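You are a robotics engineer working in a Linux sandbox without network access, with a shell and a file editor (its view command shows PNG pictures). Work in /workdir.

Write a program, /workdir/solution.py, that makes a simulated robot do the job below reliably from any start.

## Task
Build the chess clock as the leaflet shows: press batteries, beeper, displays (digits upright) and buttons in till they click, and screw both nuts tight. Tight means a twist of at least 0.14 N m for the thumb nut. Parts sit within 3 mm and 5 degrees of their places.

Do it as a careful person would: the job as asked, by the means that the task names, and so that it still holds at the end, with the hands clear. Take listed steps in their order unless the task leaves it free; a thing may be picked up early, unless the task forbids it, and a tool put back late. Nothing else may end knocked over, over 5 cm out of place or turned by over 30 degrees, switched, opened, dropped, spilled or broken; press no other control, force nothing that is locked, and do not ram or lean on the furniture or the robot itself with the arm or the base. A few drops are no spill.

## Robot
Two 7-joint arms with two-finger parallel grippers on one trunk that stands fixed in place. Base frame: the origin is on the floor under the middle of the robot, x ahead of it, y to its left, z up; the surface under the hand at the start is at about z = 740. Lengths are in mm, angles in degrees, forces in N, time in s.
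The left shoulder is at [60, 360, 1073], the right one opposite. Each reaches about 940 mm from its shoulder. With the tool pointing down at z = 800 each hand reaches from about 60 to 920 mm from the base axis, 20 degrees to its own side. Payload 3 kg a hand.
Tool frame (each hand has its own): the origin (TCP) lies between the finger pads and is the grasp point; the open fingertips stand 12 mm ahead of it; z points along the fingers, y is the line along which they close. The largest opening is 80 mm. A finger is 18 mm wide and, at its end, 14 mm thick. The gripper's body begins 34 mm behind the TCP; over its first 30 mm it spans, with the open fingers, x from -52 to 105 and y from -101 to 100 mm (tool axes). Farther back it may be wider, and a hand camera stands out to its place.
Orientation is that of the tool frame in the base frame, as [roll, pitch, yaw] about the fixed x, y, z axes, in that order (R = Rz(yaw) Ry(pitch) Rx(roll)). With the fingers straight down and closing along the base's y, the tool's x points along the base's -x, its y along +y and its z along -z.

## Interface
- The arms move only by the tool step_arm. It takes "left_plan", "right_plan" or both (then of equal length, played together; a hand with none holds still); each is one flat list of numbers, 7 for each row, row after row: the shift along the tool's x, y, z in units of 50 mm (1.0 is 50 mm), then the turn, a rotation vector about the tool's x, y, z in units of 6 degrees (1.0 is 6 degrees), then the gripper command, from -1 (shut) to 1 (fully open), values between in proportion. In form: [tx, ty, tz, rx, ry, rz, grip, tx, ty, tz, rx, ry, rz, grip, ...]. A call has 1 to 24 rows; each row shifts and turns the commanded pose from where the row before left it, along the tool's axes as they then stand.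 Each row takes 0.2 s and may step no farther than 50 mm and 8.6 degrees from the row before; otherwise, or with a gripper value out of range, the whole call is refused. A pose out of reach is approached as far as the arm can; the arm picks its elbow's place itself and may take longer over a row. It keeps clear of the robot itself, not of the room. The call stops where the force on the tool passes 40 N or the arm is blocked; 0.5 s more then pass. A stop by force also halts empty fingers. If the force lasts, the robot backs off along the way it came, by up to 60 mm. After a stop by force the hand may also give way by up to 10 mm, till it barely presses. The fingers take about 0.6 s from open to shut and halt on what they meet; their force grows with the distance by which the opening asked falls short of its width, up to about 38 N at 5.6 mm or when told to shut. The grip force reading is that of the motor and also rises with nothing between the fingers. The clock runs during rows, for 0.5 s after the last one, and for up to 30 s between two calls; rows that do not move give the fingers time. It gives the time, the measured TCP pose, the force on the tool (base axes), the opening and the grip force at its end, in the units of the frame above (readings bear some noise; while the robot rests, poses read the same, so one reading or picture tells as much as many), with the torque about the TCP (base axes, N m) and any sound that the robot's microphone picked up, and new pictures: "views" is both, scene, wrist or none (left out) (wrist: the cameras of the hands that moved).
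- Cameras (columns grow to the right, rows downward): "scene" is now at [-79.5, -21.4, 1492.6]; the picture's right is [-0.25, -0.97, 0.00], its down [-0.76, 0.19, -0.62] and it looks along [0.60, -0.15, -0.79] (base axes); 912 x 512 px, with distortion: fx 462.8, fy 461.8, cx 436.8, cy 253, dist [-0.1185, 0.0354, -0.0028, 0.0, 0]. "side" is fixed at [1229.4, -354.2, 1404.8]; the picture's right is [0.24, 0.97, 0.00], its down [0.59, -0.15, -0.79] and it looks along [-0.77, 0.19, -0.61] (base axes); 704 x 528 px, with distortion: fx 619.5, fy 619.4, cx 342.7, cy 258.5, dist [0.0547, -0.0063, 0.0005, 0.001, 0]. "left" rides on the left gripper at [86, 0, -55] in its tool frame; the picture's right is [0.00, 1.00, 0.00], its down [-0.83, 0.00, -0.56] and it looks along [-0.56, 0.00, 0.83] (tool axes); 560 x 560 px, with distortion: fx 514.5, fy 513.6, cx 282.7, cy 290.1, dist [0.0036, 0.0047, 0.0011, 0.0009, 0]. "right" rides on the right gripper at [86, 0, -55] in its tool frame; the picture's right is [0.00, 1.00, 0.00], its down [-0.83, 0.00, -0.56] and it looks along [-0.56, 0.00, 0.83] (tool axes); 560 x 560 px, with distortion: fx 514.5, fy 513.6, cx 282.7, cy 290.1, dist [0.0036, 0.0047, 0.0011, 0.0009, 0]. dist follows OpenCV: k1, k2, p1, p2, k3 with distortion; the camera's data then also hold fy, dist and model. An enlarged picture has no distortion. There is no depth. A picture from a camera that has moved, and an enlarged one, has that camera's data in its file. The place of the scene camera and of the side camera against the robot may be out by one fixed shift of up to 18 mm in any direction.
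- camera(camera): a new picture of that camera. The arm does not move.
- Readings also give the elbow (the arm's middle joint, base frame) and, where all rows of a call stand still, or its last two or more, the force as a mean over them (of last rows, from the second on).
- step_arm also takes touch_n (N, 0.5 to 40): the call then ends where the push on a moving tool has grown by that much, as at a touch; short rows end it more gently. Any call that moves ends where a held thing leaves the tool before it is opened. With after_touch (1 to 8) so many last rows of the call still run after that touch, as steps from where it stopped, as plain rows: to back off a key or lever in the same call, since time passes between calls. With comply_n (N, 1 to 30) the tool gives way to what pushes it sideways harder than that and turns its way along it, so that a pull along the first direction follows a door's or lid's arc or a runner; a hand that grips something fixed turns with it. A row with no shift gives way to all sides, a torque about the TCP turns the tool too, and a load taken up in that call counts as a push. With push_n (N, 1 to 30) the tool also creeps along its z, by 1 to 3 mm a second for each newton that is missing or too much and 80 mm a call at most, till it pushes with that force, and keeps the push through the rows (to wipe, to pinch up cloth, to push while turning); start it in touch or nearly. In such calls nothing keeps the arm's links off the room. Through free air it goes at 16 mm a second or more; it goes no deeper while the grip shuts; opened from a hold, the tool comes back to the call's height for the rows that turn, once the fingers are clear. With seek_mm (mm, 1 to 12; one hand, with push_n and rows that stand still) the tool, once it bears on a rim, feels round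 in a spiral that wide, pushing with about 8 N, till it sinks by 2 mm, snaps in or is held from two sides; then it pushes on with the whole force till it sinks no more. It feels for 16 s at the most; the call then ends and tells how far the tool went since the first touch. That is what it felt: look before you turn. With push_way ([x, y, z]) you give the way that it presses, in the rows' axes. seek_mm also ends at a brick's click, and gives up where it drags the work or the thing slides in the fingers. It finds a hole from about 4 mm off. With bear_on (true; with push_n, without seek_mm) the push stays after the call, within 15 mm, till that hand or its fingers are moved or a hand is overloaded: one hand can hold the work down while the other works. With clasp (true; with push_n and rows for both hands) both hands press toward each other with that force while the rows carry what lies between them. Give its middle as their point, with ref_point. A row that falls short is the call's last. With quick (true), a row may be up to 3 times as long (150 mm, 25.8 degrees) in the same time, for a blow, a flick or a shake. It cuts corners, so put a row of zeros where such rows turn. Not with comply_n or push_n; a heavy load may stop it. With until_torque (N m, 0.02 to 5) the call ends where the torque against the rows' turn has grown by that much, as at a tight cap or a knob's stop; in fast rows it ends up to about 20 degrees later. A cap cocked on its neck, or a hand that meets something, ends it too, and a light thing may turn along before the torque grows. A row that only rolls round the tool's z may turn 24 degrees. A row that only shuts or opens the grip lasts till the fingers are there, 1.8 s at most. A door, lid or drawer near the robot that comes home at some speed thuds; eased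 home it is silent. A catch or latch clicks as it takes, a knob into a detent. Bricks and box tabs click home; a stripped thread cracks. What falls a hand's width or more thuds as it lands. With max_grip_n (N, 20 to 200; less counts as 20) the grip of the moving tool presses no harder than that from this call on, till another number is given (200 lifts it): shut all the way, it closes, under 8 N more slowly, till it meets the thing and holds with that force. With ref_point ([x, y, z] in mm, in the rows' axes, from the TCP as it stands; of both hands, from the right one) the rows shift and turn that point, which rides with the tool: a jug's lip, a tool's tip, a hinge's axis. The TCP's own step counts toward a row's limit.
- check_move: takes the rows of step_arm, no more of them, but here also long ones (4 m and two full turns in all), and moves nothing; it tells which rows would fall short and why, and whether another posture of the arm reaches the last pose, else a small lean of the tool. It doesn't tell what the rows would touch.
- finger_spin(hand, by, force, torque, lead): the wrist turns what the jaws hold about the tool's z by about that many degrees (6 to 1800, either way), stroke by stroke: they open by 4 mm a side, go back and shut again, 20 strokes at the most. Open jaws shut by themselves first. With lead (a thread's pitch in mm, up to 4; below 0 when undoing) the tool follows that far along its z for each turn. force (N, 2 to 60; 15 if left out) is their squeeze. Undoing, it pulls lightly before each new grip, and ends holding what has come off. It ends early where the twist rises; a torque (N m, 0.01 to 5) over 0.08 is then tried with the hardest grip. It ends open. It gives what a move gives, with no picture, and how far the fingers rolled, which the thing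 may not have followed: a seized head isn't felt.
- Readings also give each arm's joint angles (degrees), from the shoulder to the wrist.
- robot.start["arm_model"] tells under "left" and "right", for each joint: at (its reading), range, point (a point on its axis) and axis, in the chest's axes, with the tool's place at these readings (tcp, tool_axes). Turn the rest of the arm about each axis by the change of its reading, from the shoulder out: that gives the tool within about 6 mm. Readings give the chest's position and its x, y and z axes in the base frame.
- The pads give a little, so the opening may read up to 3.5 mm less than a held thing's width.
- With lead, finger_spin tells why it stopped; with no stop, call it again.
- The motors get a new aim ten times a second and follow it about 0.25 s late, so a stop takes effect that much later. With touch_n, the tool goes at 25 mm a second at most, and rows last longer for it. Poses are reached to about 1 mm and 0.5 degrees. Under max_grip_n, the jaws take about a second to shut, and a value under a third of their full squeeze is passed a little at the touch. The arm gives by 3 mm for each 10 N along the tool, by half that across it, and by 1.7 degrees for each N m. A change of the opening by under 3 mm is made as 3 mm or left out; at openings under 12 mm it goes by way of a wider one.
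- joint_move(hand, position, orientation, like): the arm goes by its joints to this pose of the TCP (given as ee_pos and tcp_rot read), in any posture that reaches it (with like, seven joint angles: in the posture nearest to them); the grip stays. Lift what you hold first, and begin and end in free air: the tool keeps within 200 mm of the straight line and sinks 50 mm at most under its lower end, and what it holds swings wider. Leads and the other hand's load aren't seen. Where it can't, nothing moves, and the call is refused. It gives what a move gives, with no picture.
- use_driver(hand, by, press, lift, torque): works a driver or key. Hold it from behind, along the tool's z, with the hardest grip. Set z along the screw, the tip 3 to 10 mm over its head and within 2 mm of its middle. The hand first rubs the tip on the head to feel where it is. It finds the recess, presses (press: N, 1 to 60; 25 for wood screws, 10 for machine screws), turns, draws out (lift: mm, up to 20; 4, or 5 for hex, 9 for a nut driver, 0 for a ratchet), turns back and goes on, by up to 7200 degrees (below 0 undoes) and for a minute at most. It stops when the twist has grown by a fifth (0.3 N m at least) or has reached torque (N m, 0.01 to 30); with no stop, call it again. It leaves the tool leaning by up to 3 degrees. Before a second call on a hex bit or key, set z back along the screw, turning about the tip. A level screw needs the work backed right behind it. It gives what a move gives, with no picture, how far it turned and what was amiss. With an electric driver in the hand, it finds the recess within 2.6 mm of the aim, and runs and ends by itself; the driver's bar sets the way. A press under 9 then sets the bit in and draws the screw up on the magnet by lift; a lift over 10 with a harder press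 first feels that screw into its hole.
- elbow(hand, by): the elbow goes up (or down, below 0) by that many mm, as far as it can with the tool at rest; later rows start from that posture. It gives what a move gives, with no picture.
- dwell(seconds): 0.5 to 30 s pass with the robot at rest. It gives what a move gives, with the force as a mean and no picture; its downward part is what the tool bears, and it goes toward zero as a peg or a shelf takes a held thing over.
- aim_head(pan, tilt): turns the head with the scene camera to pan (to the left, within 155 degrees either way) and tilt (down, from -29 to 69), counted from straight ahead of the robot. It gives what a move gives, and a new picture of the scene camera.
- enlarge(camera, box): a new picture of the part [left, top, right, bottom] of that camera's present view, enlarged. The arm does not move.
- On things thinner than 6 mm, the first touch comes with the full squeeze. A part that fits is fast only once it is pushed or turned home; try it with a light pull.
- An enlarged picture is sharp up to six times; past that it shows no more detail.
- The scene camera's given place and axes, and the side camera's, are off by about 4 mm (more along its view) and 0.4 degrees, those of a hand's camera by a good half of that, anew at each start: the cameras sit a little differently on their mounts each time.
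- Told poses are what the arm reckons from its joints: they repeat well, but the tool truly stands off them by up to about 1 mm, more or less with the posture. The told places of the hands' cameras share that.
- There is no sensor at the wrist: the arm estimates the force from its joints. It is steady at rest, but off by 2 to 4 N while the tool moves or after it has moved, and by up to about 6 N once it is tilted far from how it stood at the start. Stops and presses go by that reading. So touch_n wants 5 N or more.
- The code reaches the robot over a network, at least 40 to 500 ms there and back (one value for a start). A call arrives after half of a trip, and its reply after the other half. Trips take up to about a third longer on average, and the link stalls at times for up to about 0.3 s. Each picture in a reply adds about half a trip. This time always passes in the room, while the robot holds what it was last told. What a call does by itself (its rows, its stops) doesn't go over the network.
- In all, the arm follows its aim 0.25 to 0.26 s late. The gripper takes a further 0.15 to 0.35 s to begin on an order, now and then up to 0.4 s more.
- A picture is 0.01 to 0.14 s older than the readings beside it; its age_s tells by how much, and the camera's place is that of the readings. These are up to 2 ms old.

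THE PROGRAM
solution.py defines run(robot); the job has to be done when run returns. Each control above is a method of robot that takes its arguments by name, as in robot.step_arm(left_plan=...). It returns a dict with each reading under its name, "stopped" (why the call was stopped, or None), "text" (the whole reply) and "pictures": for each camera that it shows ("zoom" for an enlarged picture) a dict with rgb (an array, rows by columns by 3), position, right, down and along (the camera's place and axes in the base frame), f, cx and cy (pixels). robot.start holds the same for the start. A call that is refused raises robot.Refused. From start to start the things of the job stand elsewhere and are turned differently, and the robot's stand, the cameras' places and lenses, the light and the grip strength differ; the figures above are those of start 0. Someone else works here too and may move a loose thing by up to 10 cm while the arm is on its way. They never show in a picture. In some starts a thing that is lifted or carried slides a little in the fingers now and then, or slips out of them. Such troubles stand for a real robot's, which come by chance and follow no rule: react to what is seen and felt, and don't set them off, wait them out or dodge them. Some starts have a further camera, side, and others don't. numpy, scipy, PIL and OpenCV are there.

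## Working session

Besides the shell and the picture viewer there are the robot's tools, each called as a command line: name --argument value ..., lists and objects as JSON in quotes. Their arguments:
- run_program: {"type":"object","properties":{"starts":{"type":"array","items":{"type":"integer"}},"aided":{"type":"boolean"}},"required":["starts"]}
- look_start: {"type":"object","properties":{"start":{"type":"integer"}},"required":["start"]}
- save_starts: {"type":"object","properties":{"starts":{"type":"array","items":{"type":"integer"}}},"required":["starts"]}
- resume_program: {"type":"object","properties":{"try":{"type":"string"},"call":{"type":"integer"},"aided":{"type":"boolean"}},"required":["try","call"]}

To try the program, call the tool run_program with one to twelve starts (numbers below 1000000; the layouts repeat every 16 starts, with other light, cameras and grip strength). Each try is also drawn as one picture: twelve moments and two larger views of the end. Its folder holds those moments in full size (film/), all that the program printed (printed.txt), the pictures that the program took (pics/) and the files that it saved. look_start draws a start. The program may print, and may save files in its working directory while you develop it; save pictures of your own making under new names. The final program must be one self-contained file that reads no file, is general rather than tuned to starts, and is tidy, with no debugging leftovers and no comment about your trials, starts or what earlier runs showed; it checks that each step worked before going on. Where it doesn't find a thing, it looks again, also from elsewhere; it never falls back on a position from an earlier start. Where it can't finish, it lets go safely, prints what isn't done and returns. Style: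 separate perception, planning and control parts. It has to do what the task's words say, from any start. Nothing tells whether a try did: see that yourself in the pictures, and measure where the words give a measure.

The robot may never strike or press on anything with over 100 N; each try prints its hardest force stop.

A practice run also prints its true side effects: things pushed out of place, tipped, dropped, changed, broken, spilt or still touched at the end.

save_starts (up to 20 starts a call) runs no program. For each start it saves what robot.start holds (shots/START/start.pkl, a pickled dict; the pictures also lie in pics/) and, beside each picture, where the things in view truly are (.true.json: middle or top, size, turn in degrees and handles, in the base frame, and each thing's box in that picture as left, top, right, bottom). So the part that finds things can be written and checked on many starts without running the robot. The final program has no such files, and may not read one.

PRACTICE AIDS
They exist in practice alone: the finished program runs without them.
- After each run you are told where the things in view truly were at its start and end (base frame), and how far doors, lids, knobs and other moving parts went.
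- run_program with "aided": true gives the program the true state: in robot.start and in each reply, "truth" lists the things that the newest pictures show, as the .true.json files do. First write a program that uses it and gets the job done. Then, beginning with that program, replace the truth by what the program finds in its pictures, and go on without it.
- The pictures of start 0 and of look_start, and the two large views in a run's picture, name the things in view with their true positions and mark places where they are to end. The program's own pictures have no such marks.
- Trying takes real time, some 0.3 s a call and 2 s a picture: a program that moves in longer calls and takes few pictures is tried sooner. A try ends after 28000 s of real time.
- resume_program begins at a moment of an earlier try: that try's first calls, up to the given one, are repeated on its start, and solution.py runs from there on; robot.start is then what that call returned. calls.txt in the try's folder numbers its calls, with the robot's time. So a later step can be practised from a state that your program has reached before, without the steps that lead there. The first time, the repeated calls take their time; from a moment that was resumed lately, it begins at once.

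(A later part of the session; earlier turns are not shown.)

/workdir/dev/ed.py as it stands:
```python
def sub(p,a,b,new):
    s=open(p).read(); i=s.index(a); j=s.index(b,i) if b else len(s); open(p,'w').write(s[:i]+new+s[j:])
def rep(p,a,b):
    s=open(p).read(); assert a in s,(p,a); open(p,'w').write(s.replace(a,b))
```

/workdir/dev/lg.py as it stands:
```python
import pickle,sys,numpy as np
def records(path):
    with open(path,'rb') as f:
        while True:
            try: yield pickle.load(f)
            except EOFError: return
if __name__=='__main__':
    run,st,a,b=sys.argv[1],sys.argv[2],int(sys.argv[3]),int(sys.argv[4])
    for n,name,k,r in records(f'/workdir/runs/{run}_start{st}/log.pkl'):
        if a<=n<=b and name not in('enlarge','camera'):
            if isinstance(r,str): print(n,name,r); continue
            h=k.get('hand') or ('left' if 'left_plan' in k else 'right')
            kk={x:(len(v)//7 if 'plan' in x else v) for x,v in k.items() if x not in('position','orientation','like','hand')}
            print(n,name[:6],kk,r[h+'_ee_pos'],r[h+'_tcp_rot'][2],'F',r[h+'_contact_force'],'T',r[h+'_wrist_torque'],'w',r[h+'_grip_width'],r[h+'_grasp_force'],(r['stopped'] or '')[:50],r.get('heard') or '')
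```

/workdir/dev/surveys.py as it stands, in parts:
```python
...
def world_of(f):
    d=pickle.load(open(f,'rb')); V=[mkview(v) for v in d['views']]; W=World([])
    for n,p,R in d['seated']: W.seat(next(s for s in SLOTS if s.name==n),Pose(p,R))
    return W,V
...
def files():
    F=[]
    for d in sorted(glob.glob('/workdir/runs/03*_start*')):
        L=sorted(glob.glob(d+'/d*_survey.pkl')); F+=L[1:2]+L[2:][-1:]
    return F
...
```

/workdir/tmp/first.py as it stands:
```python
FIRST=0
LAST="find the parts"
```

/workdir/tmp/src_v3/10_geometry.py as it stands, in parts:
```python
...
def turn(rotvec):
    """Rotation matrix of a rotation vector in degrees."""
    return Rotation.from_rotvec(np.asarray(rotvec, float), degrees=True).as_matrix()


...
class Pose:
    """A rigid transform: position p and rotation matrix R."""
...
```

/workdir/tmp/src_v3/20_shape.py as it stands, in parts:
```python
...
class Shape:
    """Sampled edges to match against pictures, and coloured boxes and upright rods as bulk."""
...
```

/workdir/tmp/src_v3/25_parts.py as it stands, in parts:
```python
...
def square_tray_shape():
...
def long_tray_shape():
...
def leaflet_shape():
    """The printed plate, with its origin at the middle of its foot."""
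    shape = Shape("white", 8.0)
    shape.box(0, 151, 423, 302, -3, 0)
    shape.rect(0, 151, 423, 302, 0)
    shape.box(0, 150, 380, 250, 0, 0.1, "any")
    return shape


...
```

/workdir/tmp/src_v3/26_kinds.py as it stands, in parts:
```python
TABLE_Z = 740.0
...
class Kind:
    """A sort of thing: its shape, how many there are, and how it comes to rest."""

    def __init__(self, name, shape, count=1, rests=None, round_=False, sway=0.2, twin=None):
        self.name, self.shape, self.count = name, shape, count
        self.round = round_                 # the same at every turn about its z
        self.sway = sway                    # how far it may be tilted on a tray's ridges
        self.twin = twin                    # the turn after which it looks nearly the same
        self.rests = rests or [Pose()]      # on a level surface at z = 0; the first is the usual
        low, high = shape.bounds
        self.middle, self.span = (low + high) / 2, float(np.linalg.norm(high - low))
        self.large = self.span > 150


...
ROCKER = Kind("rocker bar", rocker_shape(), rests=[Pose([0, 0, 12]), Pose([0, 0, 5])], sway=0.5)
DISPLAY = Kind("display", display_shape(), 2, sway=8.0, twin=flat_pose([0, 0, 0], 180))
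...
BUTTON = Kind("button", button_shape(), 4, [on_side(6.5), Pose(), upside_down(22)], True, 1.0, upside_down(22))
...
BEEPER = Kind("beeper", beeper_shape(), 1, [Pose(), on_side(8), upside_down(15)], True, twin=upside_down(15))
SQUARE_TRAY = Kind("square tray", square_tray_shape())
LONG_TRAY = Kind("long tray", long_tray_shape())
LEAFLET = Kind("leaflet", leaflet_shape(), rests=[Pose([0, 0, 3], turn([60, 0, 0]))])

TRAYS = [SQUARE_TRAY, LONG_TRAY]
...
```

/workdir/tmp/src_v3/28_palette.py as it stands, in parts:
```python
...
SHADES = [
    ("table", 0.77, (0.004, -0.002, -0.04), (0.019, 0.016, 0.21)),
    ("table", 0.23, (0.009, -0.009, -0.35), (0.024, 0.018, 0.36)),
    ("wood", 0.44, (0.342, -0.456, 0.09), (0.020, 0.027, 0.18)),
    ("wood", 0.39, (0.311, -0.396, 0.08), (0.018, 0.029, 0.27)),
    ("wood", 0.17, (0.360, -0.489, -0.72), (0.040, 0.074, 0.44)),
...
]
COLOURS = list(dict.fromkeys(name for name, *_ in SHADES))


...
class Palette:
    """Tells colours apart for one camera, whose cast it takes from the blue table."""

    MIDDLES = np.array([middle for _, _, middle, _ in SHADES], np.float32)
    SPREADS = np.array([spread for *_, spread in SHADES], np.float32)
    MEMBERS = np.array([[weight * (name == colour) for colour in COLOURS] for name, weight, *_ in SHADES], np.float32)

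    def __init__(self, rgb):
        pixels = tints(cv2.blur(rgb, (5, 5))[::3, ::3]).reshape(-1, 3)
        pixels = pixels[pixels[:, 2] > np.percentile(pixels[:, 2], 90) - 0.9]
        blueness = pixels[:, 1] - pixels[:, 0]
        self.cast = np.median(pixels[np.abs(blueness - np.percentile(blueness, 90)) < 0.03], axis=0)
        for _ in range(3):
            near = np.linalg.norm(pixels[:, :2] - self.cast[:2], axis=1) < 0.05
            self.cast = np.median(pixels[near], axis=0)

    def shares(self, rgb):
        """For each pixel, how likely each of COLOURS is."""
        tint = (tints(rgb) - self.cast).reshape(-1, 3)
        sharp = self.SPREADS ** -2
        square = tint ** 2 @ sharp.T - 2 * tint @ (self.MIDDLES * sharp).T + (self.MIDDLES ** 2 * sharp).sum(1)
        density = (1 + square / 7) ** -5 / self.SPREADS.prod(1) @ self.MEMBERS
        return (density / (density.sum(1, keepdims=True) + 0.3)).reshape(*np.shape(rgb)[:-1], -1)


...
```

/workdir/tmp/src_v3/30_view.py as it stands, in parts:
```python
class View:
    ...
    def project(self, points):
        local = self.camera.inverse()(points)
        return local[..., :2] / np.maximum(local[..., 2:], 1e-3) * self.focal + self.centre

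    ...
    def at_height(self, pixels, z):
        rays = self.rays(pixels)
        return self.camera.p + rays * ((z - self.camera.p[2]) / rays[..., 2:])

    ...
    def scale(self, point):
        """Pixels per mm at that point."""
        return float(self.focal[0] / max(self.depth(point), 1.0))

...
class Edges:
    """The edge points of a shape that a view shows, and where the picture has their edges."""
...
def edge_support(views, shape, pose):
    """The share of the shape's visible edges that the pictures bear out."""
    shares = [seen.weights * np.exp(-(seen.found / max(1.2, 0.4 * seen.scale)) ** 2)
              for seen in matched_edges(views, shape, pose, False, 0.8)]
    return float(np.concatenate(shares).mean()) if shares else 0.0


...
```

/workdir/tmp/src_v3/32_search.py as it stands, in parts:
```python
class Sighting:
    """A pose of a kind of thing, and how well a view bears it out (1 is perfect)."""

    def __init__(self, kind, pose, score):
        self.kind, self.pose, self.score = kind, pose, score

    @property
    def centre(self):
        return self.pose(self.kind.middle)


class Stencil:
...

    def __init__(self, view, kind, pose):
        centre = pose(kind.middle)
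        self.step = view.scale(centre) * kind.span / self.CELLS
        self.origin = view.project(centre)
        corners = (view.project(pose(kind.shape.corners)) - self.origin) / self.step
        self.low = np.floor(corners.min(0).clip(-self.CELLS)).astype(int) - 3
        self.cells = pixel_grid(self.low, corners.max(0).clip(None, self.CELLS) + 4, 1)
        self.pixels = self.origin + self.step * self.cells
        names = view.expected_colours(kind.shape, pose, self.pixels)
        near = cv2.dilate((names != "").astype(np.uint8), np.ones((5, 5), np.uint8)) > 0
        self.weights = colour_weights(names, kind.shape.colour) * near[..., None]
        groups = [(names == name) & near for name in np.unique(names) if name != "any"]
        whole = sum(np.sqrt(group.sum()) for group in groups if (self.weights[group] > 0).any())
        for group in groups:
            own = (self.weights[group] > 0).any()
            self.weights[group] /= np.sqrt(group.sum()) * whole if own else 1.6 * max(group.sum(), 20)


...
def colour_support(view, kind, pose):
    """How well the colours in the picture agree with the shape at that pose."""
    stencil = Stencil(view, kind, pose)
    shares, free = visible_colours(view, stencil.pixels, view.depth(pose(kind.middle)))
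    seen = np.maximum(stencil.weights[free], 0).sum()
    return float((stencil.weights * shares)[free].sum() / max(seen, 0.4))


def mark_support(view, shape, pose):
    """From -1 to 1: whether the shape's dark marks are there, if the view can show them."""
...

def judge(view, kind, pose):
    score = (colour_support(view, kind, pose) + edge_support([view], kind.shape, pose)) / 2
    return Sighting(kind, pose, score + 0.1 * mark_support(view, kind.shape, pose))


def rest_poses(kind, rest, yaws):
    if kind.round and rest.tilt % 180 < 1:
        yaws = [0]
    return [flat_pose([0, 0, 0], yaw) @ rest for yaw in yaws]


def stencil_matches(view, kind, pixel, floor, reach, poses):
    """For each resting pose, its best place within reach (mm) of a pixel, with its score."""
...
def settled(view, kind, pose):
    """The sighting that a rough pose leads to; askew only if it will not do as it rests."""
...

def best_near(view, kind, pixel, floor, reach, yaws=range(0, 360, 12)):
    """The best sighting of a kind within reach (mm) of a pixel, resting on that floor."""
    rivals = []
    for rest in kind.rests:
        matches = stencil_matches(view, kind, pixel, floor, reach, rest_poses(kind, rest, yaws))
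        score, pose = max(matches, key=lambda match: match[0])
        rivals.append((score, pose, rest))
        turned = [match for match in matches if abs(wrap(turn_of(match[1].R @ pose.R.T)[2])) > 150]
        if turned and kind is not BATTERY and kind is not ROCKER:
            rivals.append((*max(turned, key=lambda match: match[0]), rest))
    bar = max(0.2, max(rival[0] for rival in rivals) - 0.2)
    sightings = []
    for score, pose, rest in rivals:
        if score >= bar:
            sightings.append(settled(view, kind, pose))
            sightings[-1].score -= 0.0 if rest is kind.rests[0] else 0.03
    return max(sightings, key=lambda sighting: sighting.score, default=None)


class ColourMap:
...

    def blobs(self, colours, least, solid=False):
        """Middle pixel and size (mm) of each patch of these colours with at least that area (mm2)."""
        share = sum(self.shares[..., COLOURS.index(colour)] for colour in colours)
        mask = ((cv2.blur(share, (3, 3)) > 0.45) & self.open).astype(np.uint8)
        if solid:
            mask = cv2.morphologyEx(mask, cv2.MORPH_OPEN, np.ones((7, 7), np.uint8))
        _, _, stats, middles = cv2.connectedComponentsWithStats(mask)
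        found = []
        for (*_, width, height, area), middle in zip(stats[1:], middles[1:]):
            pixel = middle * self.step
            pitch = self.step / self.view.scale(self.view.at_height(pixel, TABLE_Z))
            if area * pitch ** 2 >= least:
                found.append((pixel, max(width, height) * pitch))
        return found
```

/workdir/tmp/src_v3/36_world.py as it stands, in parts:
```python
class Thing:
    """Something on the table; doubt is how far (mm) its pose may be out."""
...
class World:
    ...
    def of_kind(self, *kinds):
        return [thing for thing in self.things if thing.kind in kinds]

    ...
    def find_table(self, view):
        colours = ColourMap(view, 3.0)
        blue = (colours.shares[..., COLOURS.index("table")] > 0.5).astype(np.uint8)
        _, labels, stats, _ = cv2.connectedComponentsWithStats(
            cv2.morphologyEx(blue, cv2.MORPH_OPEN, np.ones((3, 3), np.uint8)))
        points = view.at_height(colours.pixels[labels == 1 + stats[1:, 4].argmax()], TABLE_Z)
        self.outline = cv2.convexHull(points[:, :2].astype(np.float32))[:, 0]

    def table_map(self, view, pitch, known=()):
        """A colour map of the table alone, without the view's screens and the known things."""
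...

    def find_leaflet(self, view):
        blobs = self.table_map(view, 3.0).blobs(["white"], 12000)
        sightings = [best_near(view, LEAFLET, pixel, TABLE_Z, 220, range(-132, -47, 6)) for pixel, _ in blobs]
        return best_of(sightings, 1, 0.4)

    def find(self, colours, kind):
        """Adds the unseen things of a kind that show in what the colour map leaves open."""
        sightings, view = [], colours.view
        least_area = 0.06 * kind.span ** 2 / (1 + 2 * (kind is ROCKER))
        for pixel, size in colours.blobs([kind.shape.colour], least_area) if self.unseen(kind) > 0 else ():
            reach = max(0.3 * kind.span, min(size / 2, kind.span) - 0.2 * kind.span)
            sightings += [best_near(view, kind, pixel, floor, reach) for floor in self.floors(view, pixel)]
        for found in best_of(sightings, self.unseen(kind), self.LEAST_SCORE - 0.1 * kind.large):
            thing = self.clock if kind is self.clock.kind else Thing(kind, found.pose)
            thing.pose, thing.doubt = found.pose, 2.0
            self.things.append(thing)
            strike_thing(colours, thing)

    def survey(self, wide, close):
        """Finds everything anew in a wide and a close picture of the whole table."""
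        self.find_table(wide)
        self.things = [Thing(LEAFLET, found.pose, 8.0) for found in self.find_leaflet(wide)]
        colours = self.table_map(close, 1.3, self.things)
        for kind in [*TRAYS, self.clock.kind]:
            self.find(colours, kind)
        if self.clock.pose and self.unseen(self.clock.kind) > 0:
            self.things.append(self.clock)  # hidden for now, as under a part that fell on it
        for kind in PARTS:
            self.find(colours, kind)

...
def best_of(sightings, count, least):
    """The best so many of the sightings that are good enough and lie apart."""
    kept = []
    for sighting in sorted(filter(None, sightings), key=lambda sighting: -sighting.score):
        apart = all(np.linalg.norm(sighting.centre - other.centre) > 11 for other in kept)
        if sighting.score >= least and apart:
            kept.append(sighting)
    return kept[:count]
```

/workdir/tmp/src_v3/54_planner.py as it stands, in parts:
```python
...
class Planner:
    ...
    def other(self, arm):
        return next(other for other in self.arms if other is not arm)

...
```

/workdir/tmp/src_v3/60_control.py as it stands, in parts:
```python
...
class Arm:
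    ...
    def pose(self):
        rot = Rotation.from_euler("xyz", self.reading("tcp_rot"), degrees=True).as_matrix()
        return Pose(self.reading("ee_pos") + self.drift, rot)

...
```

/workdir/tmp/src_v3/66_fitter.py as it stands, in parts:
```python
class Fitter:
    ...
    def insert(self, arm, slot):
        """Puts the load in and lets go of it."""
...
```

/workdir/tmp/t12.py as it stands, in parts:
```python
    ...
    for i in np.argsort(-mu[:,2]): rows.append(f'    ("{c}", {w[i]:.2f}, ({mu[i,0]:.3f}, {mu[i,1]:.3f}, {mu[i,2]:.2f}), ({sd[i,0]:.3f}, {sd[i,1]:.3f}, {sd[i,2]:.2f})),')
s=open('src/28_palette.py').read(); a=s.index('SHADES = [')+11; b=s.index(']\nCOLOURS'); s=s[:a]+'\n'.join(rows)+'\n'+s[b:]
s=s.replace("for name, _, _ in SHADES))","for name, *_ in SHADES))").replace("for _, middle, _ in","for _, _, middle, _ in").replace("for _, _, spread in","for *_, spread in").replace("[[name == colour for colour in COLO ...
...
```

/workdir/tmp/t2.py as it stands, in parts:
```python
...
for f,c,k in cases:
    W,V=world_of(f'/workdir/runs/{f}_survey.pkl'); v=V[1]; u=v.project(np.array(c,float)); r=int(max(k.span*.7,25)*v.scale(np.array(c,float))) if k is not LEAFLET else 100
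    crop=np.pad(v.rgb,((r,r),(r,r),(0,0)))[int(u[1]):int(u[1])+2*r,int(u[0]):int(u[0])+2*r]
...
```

View /workdir/tmp/a.png

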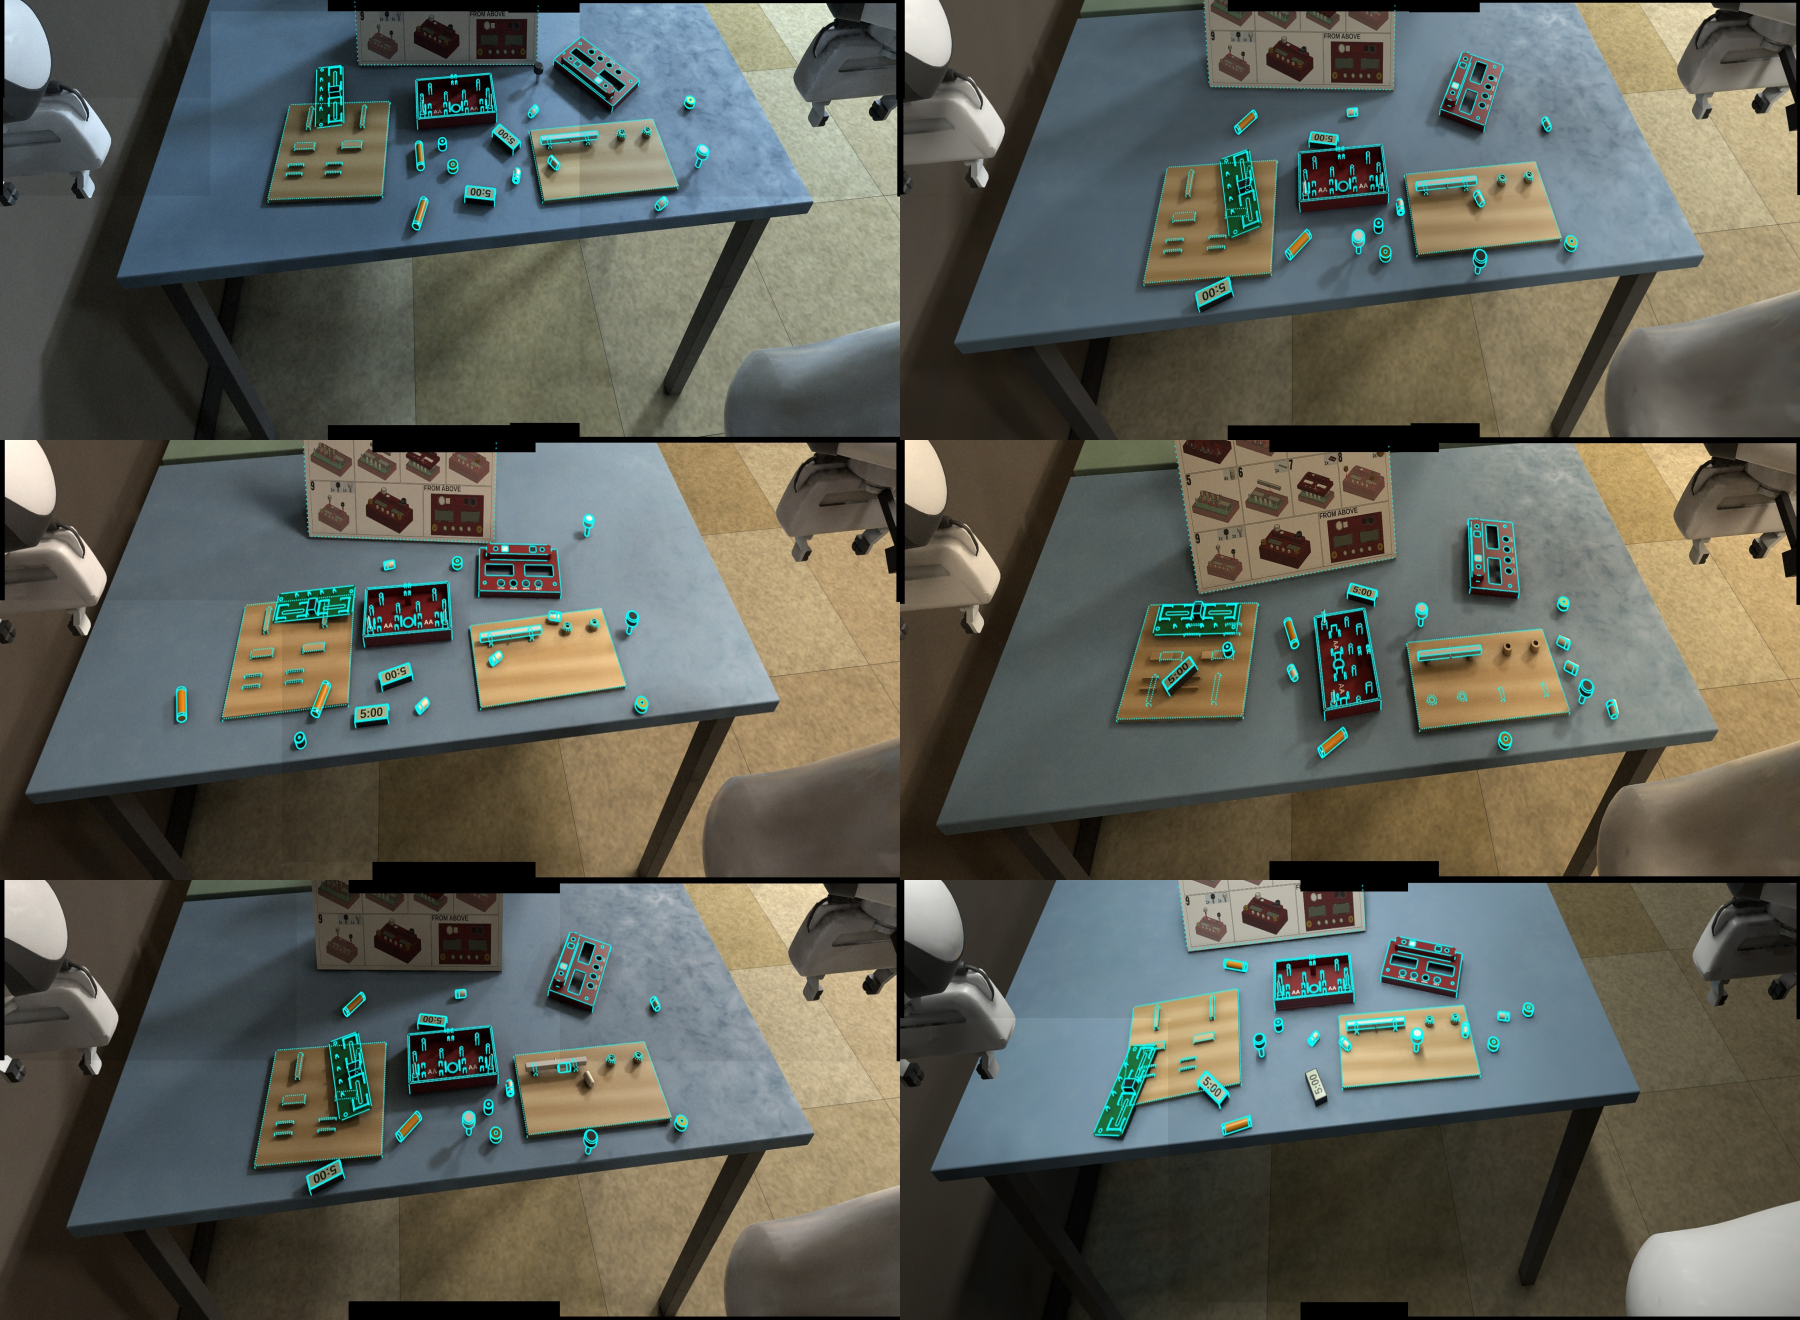

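```bash
cd /workdir && cp -r src tmp/src_v4 && cat dev/ed.py && cat > tmp/e1.py <<'E'
import sys; sys.path.insert(0,'dev')
from ed import *
rep('src/28_palette.py','''COLOURS = list(dict.fromkeys(name for name, *_ in SHADES))
''','''# How far the second colour passes for the first, as it does in shade or in glare.
LIKENESS = {
    ("white", "cream"): 0.7, ("cream", "white"): 0.7, ("glass", "white"): 0.6, ("glass", "cream"): 0.5,
    ("paper", "white"): 1.0, ("paper", "cream"): 1.0, ("paper", "wood"): 0.7, ("paper", "black"): 0.7,
}
COLOURS = list(dict.fromkeys(name for name, *_ in [*SHADES, *LIKENESS]))
''')
rep('src/28_palette.py','''    MEMBERS = np.array([[weight * (name == colour) for colour in COLOURS] for name, weight, *_ in SHADES], np.float32)
''','''    WEIGHTS = np.array([weight for _, weight, *_ in SHADES], np.float32)
    MEMBERS = np.array([[LIKENESS.get((colour, name), name == colour) for colour in COLOURS]
                        for name, *_ in SHADES], np.float32)
''')
rep('src/28_palette.py','''        """For each pixel, how likely each of COLOURS is."""''','''        """For each pixel, how well it passes for each of COLOURS."""''')
rep('src/28_palette.py','''        density = (1 + square / 7) ** -5 / self.SPREADS.prod(1) @ self.MEMBERS
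        return (density / (density.sum(1, keepdims=True) + 0.3)).reshape(*np.shape(rgb)[:-1], -1)''','''        density = (1 + square / 7) ** -5 * self.WEIGHTS / self.SPREADS.prod(1)
        return (density @ self.MEMBERS / (density.sum(1, keepdims=True) + 0.3)).reshape(*np.shape(rgb)[:-1], -1)''')
rep('src/25_parts.py','''    shape = Shape("white", 8.0)''','''    shape = Shape("paper", 8.0)''')
rep('src/26_kinds.py','''sway=0.2, twin=None):''','''sway=0.2, twin=None, yaws=range(0, 360, 12)):''')
rep('src/26_kinds.py','''        self.rests = rests or''','''        self.yaws = yaws                    # the turns at which it is looked for
        self.rests = rests or''')
rep('src/26_kinds.py','''SQUARE_TRAY = Kind("square tray", square_tray_shape())
LONG_TRAY = Kind("long tray", long_tray_shape())
LEAFLET = Kind("leaflet", leaflet_shape(), rests=[Pose([0, 0, 3], turn([60, 0, 0]))])
''','''FACING_THE_WORKER = range(-132, -47, 6)
SQUARE_TRAY = Kind("square tray", square_tray_shape(), yaws=FACING_THE_WORKER)
LONG_TRAY = Kind("long tray", long_tray_shape(), yaws=FACING_THE_WORKER)
LEAFLET = Kind("leaflet", leaflet_shape(), rests=[Pose([0, 0, 3], turn([60, 0, 0]))], yaws=FACING_THE_WORKER)
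''')
rep('src/32_search.py','''def rest_poses(kind, rest, yaws):
    if kind.round and rest.tilt % 180 < 1:
        yaws = [0]
''','''def rest_poses(kind, rest):
    yaws = [0] if kind.round and rest.tilt % 180 < 1 else kind.yaws
''')
rep('src/32_search.py','''reach, yaws=range(0, 360, 12)):''','''reach):''')
rep('src/32_search.py','''rest_poses(kind, rest, yaws))''','''rest_poses(kind, rest))''')
rep('src/32_search.py','''    def __init__(self, kind, pose, score):
        self.kind, self.pose, self.score = kind, pose, score

    @property
    def centre(self):
        return self.pose(self.kind.middle)
''','''    def __init__(self, view, kind, pose):
        self.pose = pose
        self.spot = view.at_height(view.project(pose(kind.middle)), TABLE_Z)     # the table's point behind it
        self.score = ((colour_support(view, kind, pose) + edge_support([view], kind.shape, pose)) / 2
                      + 0.1 * mark_support(view, kind.shape, pose))
''')
sub('src/32_search.py','def judge(','def rest_poses','')
s=open('src/32_search.py').read().replace('judge(view','Sighting(view'); open('src/32_search.py','w').write(s)
rep('src/32_search.py','''    def blobs(self, colours, least, solid=False):
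        """Middle pixel and size (mm) of each patch of these colours with at least that area (mm2)."""
        share = sum(self.shares[..., COLOURS.index(colour)] for colour in colours)
        mask = ((cv2.blur(share, (3, 3)) > 0.45) & self.open).astype(np.uint8)
        if solid:
            mask = cv2.morphologyEx(mask, cv2.MORPH_OPEN, np.ones((7, 7), np.uint8))
''','''    def blobs(self, colour, least):
        """Middle pixel and size (mm) of each patch of that colour with at least that area (mm2)."""
        mask = ((cv2.blur(self.shares[..., COLOURS.index(colour)], (3, 3)) > 0.45) & self.open).astype(np.uint8)
''')
rep('src/36_world.py','''.blobs(["white"], 12000)
        sightings = [best_near(view, LEAFLET, pixel, TABLE_Z, 220, range(-132, -47, 6)) for pixel, _ in blobs]
        return best_of(sightings, 1, 0.4)''','''.blobs(LEAFLET.shape.colour, 12000)
        return best_of([best_near(view, LEAFLET, pixel, TABLE_Z, 220) for pixel, _ in blobs], 1, 0.4)''')
rep('src/36_world.py','''blobs([kind.shape.colour], least_area)''','''blobs(kind.shape.colour, least_area)''')
rep('src/36_world.py','''sighting.centre - other.centre) > 11''','''sighting.spot - other.spot) > 11''')
E
python3 tmp/e1.py; grep -n "def rest_poses" -B6 -A4 src/32_search.py; grep -n "solid\b" src/*.py | head -5; dev/mk.sh dev/debug.py tmp/first.py; time python3 dev/surveys.py | cut -c1-300
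```

```text
def sub(p,a,b,new):
    s=open(p).read(); i=s.index(a); j=s.index(b,i) if b else len(s); open(p,'w').write(s[:i]+new+s[j:])
def rep(p,a,b):
    s=open(p).read(); assert a in s,(p,a); open(p,'w').write(s.replace(a,b))
54-        if view.shows(pose(pair)).all() and not shape.hides(pose.inverse()(view.camera.p), pair, 0).any():
55-            dark, light = tints(sample(view.smooth, view.project(pose(pair))[None]))[0, :, 2]
56-            contrasts.append(np.clip((light - dark) / 0.2 - 1, -1, 1))
57-    return float(np.mean(contrasts)) if contrasts else 0.0
58-
59-
60:def rest_poses(kind, rest):
61-    yaws = [0] if kind.round and rest.tilt % 180 < 1 else kind.yaws
62-    return [flat_pose([0, 0, 0], yaw) @ rest for yaw in yaws]
63-
64-
src/20_shape.py:81:        """A solid of revolution from (radius, z) corners, z rising; rims are those that show."""
src/20_shape.py:148:        """For each ray and each solid, less its skin, how far along the ray it begins."""
src/54_planner.py:7:    for (shape, pose), (solid, solid_pose) in ((one, other), (other, one)):
src/54_planner.py:9:        low, high = solid.bounds
src/54_planner.py:12:            gap = min(gap, solid.distance(points).min())
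030_start0/d1072 miss button[434, -600, 994]; #815,-75,-84
030_start1/d0416 miss beeper[368, -379, 10]; #730,50,-84
030_start2/d0304 miss board[415, 500, 987]; #904,-43,-96
031_start3/d0027 no leaflet
032_start37/d0591 miss rocker bar[480, -99, 745]; #860,-30,-100
032_start44/d0686 miss display[617, 341, 760]; #910,7,-92
032_start47/d0029 YAW square tray -104; #856,82,-100
032_start47/d0805 YAW square tray -104; #856,82,-100
037_start1010/d0033 miss black plunger[836, -245, 758]; #902,-44,-96
037_start1076/d0033 miss button[541, -288, 754]; #841,49,-97
45 surveys, time max 16.0
real	3m4.503s
user	5m38.013s
sys	0m7.853s
```

```bash
cd /workdir && cat > tmp/t4.py <<'E'
import sys; sys.path.insert(0,'/workdir/dev')
from surveys import *
def go(f):
    W,V=world_of(f); v=V[0]; W.find_table(v); out=[]
    for px,size in W.table_map(v,3.0).blobs('paper',12000):
        s=best_near(v,LEAFLET,px,TABLE_Z,220); c=v.at_height(px,TABLE_Z)
        out.append(f'[{c[0]:.0f},{c[1]:.0f} {size:.0f}]'+(f'{s.score:.2f}(c{colour_support(v,LEAFLET,s.pose):.2f})' if s else '-'))
    return f[14:-11]+' '+' '.join(out)
if __name__=='__main__':
    F=[f for f in files() if int(f[-15:-11])<60]
    with mp.Pool(2) as p: print('\n'.join(p.map(go,F)))
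E
python3 tmp/t4.py
```

```text
030_start0/d0036 [936,-49 487]0.83(c0.70) [563,202 267]0.15(c0.26) [485,-341 316]0.17(c0.32)
030_start1/d0039 [892,90 523]0.86(c0.76) [549,257 268]0.19(c0.21) [486,-291 312]0.19(c0.34)
030_start2/d0033 [1060,-44 510]0.81(c0.67) [706,211 260]0.20(c0.21) [634,-343 310]0.17(c0.27)
030_start3/d0027 [1021,42 493]0.82(c0.69) [601,298 265]0.21(c0.28) [585,-242 305]0.14(c0.22)
031_start0/d0036 [936,-49 483]0.83(c0.70) [563,202 267]0.15(c0.25) [485,-341 316]0.17(c0.31)
031_start1/d0039 [893,91 526]0.86(c0.76) [550,258 270]0.17(c0.20) [485,-291 311]0.15(c0.29)
031_start3/d0027 [1018,39 492]0.39(c0.41) [601,297 267]0.20(c0.29) [585,-242 305]0.15(c0.23)
031_start7/d0029 [1079,112 544]0.82(c0.70) [669,254 251]0.22(c0.21) [633,-239 306]0.12(c0.20)
031_start8/d0026 [1073,158 515]0.83(c0.69) [699,300 239]0.28(c0.25) [646,-143 296]0.14(c0.24)
031_start9/d0033 [1039,-26 505]0.81(c0.67) [611,-324 327]0.16(c0.27) [624,194 268]0.25(c0.22)
032_start34/d0027 [1057,-44 540]0.80(c0.68) [705,212 261]0.21(c0.15) [636,-343 312]0.20(c0.32)
032_start36/d0033 [974,49 523]0.75(c0.65) [550,214 421]0.20(c0.29) [532,-290 358]0.21(c0.33)
032_start37/d0039 [990,-37 490]0.79(c0.66) [624,192 248]0.16(c0.14) [539,-343 310]0.18(c0.30)
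032_start38/d0033 [930,-56 502]0.84(c0.73) [552,160 245]0.17(c0.12) [503,-398 322]0.20(c0.31)
032_start42/d0030 [1044,-34 547]0.51(c0.60) [666,253 281]0.24(c0.21) [573,-279 303]0.13(c0.19)
032_start43/d0033 [992,29 529]0.50(c0.59) [618,290 291]0.30(c0.31) [534,-239 306]0.13(c0.23)
032_start44/d0032 [1035,18 484]0.82(c0.68) [625,272 294]0.27(c0.24) [588,-240 304]0.15(c0.25)
032_start45/d0038 [964,51 514]0.84(c0.70) [572,272 257]0.20(c0.17) [531,-218 304]0.22(c0.37)
032_start46/d0032 [1019,44 507]0.82(c0.70) [651,293 265]0.31(c0.31) [587,-241 304]0.11(c0.20)
032_start47/d0029 [985,82 480]0.80(c0.69) [617,250 289]0.30(c0.34) [549,-222 302]0.13(c0.21)
037_start1006/d0032 [1019,40 562]0.83(c0.71) [649,293 265]0.32(c0.31) [586,-241 305]0.14(c0.21)
037_start1010/d0033 [1058,-38 547]0.78(c0.67) [710,203 315]0.15(c0.14) [632,-341 312]0.18(c0.27)
037_start1032/d0021 [1073,158 537]0.82(c0.70) [695,300 236]0.28(c0.25) [646,-142 297]0.27(c0.23)
037_start1044/d0039 [975,52 492]0.79(c0.70) [551,227 258]0.22(c0.36) [534,-290 356]0.20(c0.32)
037_start1057/d0033 [889,87 522]0.86(c0.76) [548,257 267]0.24(c0.20) [484,-291 311]0.20(c0.33)
037_start1069/d0032 [965,52 521]0.83(c0.71) [572,271 272]0.29(c0.32) [531,-217 305]0.13(c0.23)
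037_start1073/d0033 [888,92 539]0.86(c0.74) [548,258 273]0.24(c0.25) [484,-288 308]0.17(c0.29)
037_start1076/d0033 [976,51 499]0.75(c0.68) [551,215 365]0.14(c0.18) [531,-289 358]0.20(c0.32)
```

```bash
cd /workdir && cat > tmp/t5.py <<'E'
import sys; sys.path.insert(0,'/workdir/dev')
from surveys import *
ims=[]
for f in ('031_start3/d0027','032_start42/d0030','032_start43/d0033'):
    W,V=world_of(f'/workdir/runs/{f}_survey.pkl'); v=V[0]; W.find_table(v)
    px,size=W.table_map(v,3.0).blobs('paper',12000)[0]
    M=stencil_matches(v,LEAFLET,px,TABLE_Z,220,rest_poses(LEAFLET,LEAFLET.rests[0])); M.sort(key=lambda m:-m[0])
    print(f,[(round(s,2),round(P.yaw),np.round(P.p[:2]).tolist(),round(settled(v,LEAFLET,P).score,2)) for s,P in M[:5]])
    im=v.rgb[...,::-1].copy(); sh=(v.palette.shares(cv2.blur(v.rgb,(3,3)))[...,COLOURS.index('paper')]*255).astype('u1')
    for P,c in ((M[0][1],(0,0,255)),(settled(v,LEAFLET,M[0][1]).pose,(255,255,0))):
        for u in Edges(v,LEAFLET.shape,P).pixels: cv2.circle(im,(int(u[0]),int(u[1])),1,c,-1)
    ims.append(np.vstack([im[:250,200:600],cv2.cvtColor(sh,8)[:250,200:600]]))
cv2.imwrite('tmp/a.png',np.hstack(ims))
E
python3 tmp/t5.py
```

```text
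031_start3/d0027 [(0.5, -114, [903.0, 59.0], 0.39), (0.49, -96, [898.0, 50.0], 0.82), (0.49, -108, [900.0, 51.0], 0.82), (0.47, -90, [893.0, -1.0], 0.82), (0.47, -102, [896.0, 30.0], 0.82)]
032_start42/d0030 [(0.54, -96, [944.0, -47.0], 0.51), (0.52, -90, [942.0, -69.0], 0.43), (0.51, -102, [945.0, -39.0], 0.79), (0.49, -84, [942.0, -77.0], 0.43), (0.47, -114, [1215.0, -23.0], 0.29)]
032_start43/d0033 [(0.5, -84, [895.0, -18.0], 0.5), (0.49, -78, [895.0, -40.0], 0.39), (0.49, -90, [895.0, -10.0], 0.81), (0.47, -96, [899.0, 41.0], 0.38), (0.46, -72, [897.0, -48.0], 0.4)]
```

View /workdir/tmp/a.png

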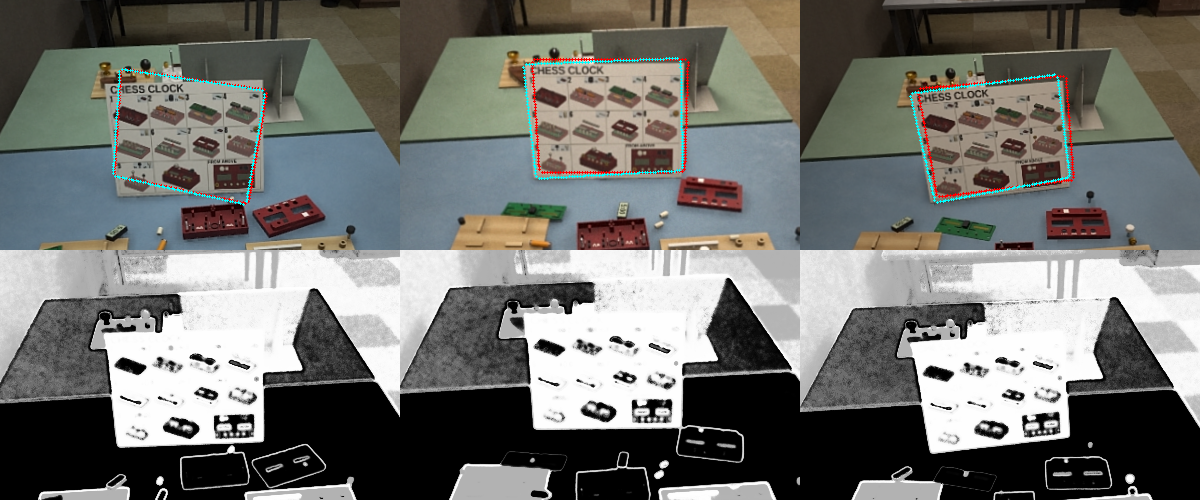

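```bash
cd /workdir && cat > tmp/e2.py <<'E'
import sys; sys.path.insert(0,'dev')
from ed import *
sub('src/36_world.py','    def find_leaflet(','    def find(self','''    def find_leaflet(self, view):
        """The leaflet, in a list; as its colour says little, a fit is made at every turn."""
        poses = rest_poses(LEAFLET, LEAFLET.rests[0])
        sightings = [settled(view, LEAFLET, pose)
                     for pixel, _ in self.table_map(view, 3.0).blobs(LEAFLET.shape.colour, 12000)
                     for _, pose in stencil_matches(view, LEAFLET, pixel, TABLE_Z, 220, poses)]
        return [Thing(LEAFLET, found.pose, 8.0) for found in best_of(sightings, 1, self.LEAST_SCORE)]

''')
rep('src/36_world.py','''        self.things = [Thing(LEAFLET, found.pose, 8.0) for found in self.find_leaflet(wide)]''','''        self.things = self.find_leaflet(wide) or self.of_kind(LEAFLET)''')
E
python3 tmp/e2.py; dev/mk.sh dev/debug.py tmp/first.py; cat > tmp/t4.py <<'E'
import sys; sys.path.insert(0,'/workdir/dev')
from surveys import *
def go(f):
    W,V=world_of(f); v=V[0]; W.find_table(v); t=time.time(); L=W.find_leaflet(v); t=time.time()-t
    return f[18:-17]+' '+' '.join(f'{Sighting(v,LEAFLET,l.pose).score:.2f} {t:.1f}s' for l in L)
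if __name__=='__main__':
    F=[f for f in files() if int(f[-15:-11])<60]
    with mp.Pool(2) as p: print('; '.join(p.map(go,F)))
E
python3 tmp/t4.py
cat > tmp/t2.py <<'E'
import sys; sys.path.insert(0,'/workdir/dev')
from surveys import *
cases=[('032_start37/d0591',[480,-99,745],ROCKER),('037_start1076/d0033',[541,-288,754],BUTTON),('032_start44/d0686',[617,341,760],DISPLAY)]
ims=[]
for f,c,k in cases:
    W,V=world_of(f'/workdir/runs/{f}_survey.pkl'); v=V[1]; u=v.project(np.array(c,float)); r=int(max(k.span*.7,25)*v.scale(np.array(c,float)))
    s=best_near(v,k,u,740+8*(c[2]>752),12)
    im=v.rgb[...,::-1].copy()
    if s:
        for p in Edges(v,k.shape,s.pose).pixels: cv2.circle(im,(int(p[0]),int(p[1])),0,(255,255,0),-1)
    crop=lambda a:np.pad(a,((r,r),(r,r),(0,0)))[int(u[1]):int(u[1])+2*r,int(u[0]):int(u[0])+2*r]
    sh=v.palette.shares(cv2.blur(crop(v.rgb),(3,3)))[...,COLOURS.index(k.shape.colour)]
    ims.append(np.vstack([cv2.resize(crop(im),(400,400)),cv2.cvtColor(cv2.resize((sh*255).astype('u1'),(400,400)),8)]))
    print(f,k.name,s and (round(s.score,2),round(colour_support(v,k,s.pose),2),round(edge_support([v],k.shape,s.pose),2),s.pose))
cv2.imwrite('/workdir/tmp/a.png',np.hstack(ims))
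E
python3 tmp/t2.py
```

```text
start0 0.83 1.2s; start1 0.86 1.2s; start2 0.81 1.2s; start3 0.82 1.4s; start0 0.83 1.2s; start1 0.86 1.3s; start3 0.82 1.2s; start7 0.82 1.2s; start8 0.83 1.2s; start9 0.81 1.3s; start34 0.80 1.3s; start36 0.75 1.4s; start37 0.79 1.2s; start38 0.84 1.4s; start42 0.79 1.2s; start43 0.81 1.3s; start44 0.82 1.4s; start45 0.84 1.2s; start46 0.83 1.2s; start47 0.80 1.3s; start1006 0.83 1.3s; start1010 0.79 1.2s; start1032 0.83 1.2s; start1044 0.80 1.1s; start1057 0.86 1.3s; start1069 0.83 1.2s; start1073 0.86 1.3s; start1076 0.75 1.2s
032_start37/d0591 rocker bar (0.43, 0.6, 0.26, at [478.4 -98.  752. ], turned 85.6, tilted 0.0)
037_start1076/d0033 button (0.38, 0.26, 0.57, at [ 530.6 -291.6  754.5], turned -159.4, tilted 90.1)
032_start44/d0686 display (0.33, 0.38, 0.46, at [622.7 344.3 748.3], turned -148.4, tilted 9.9)
```

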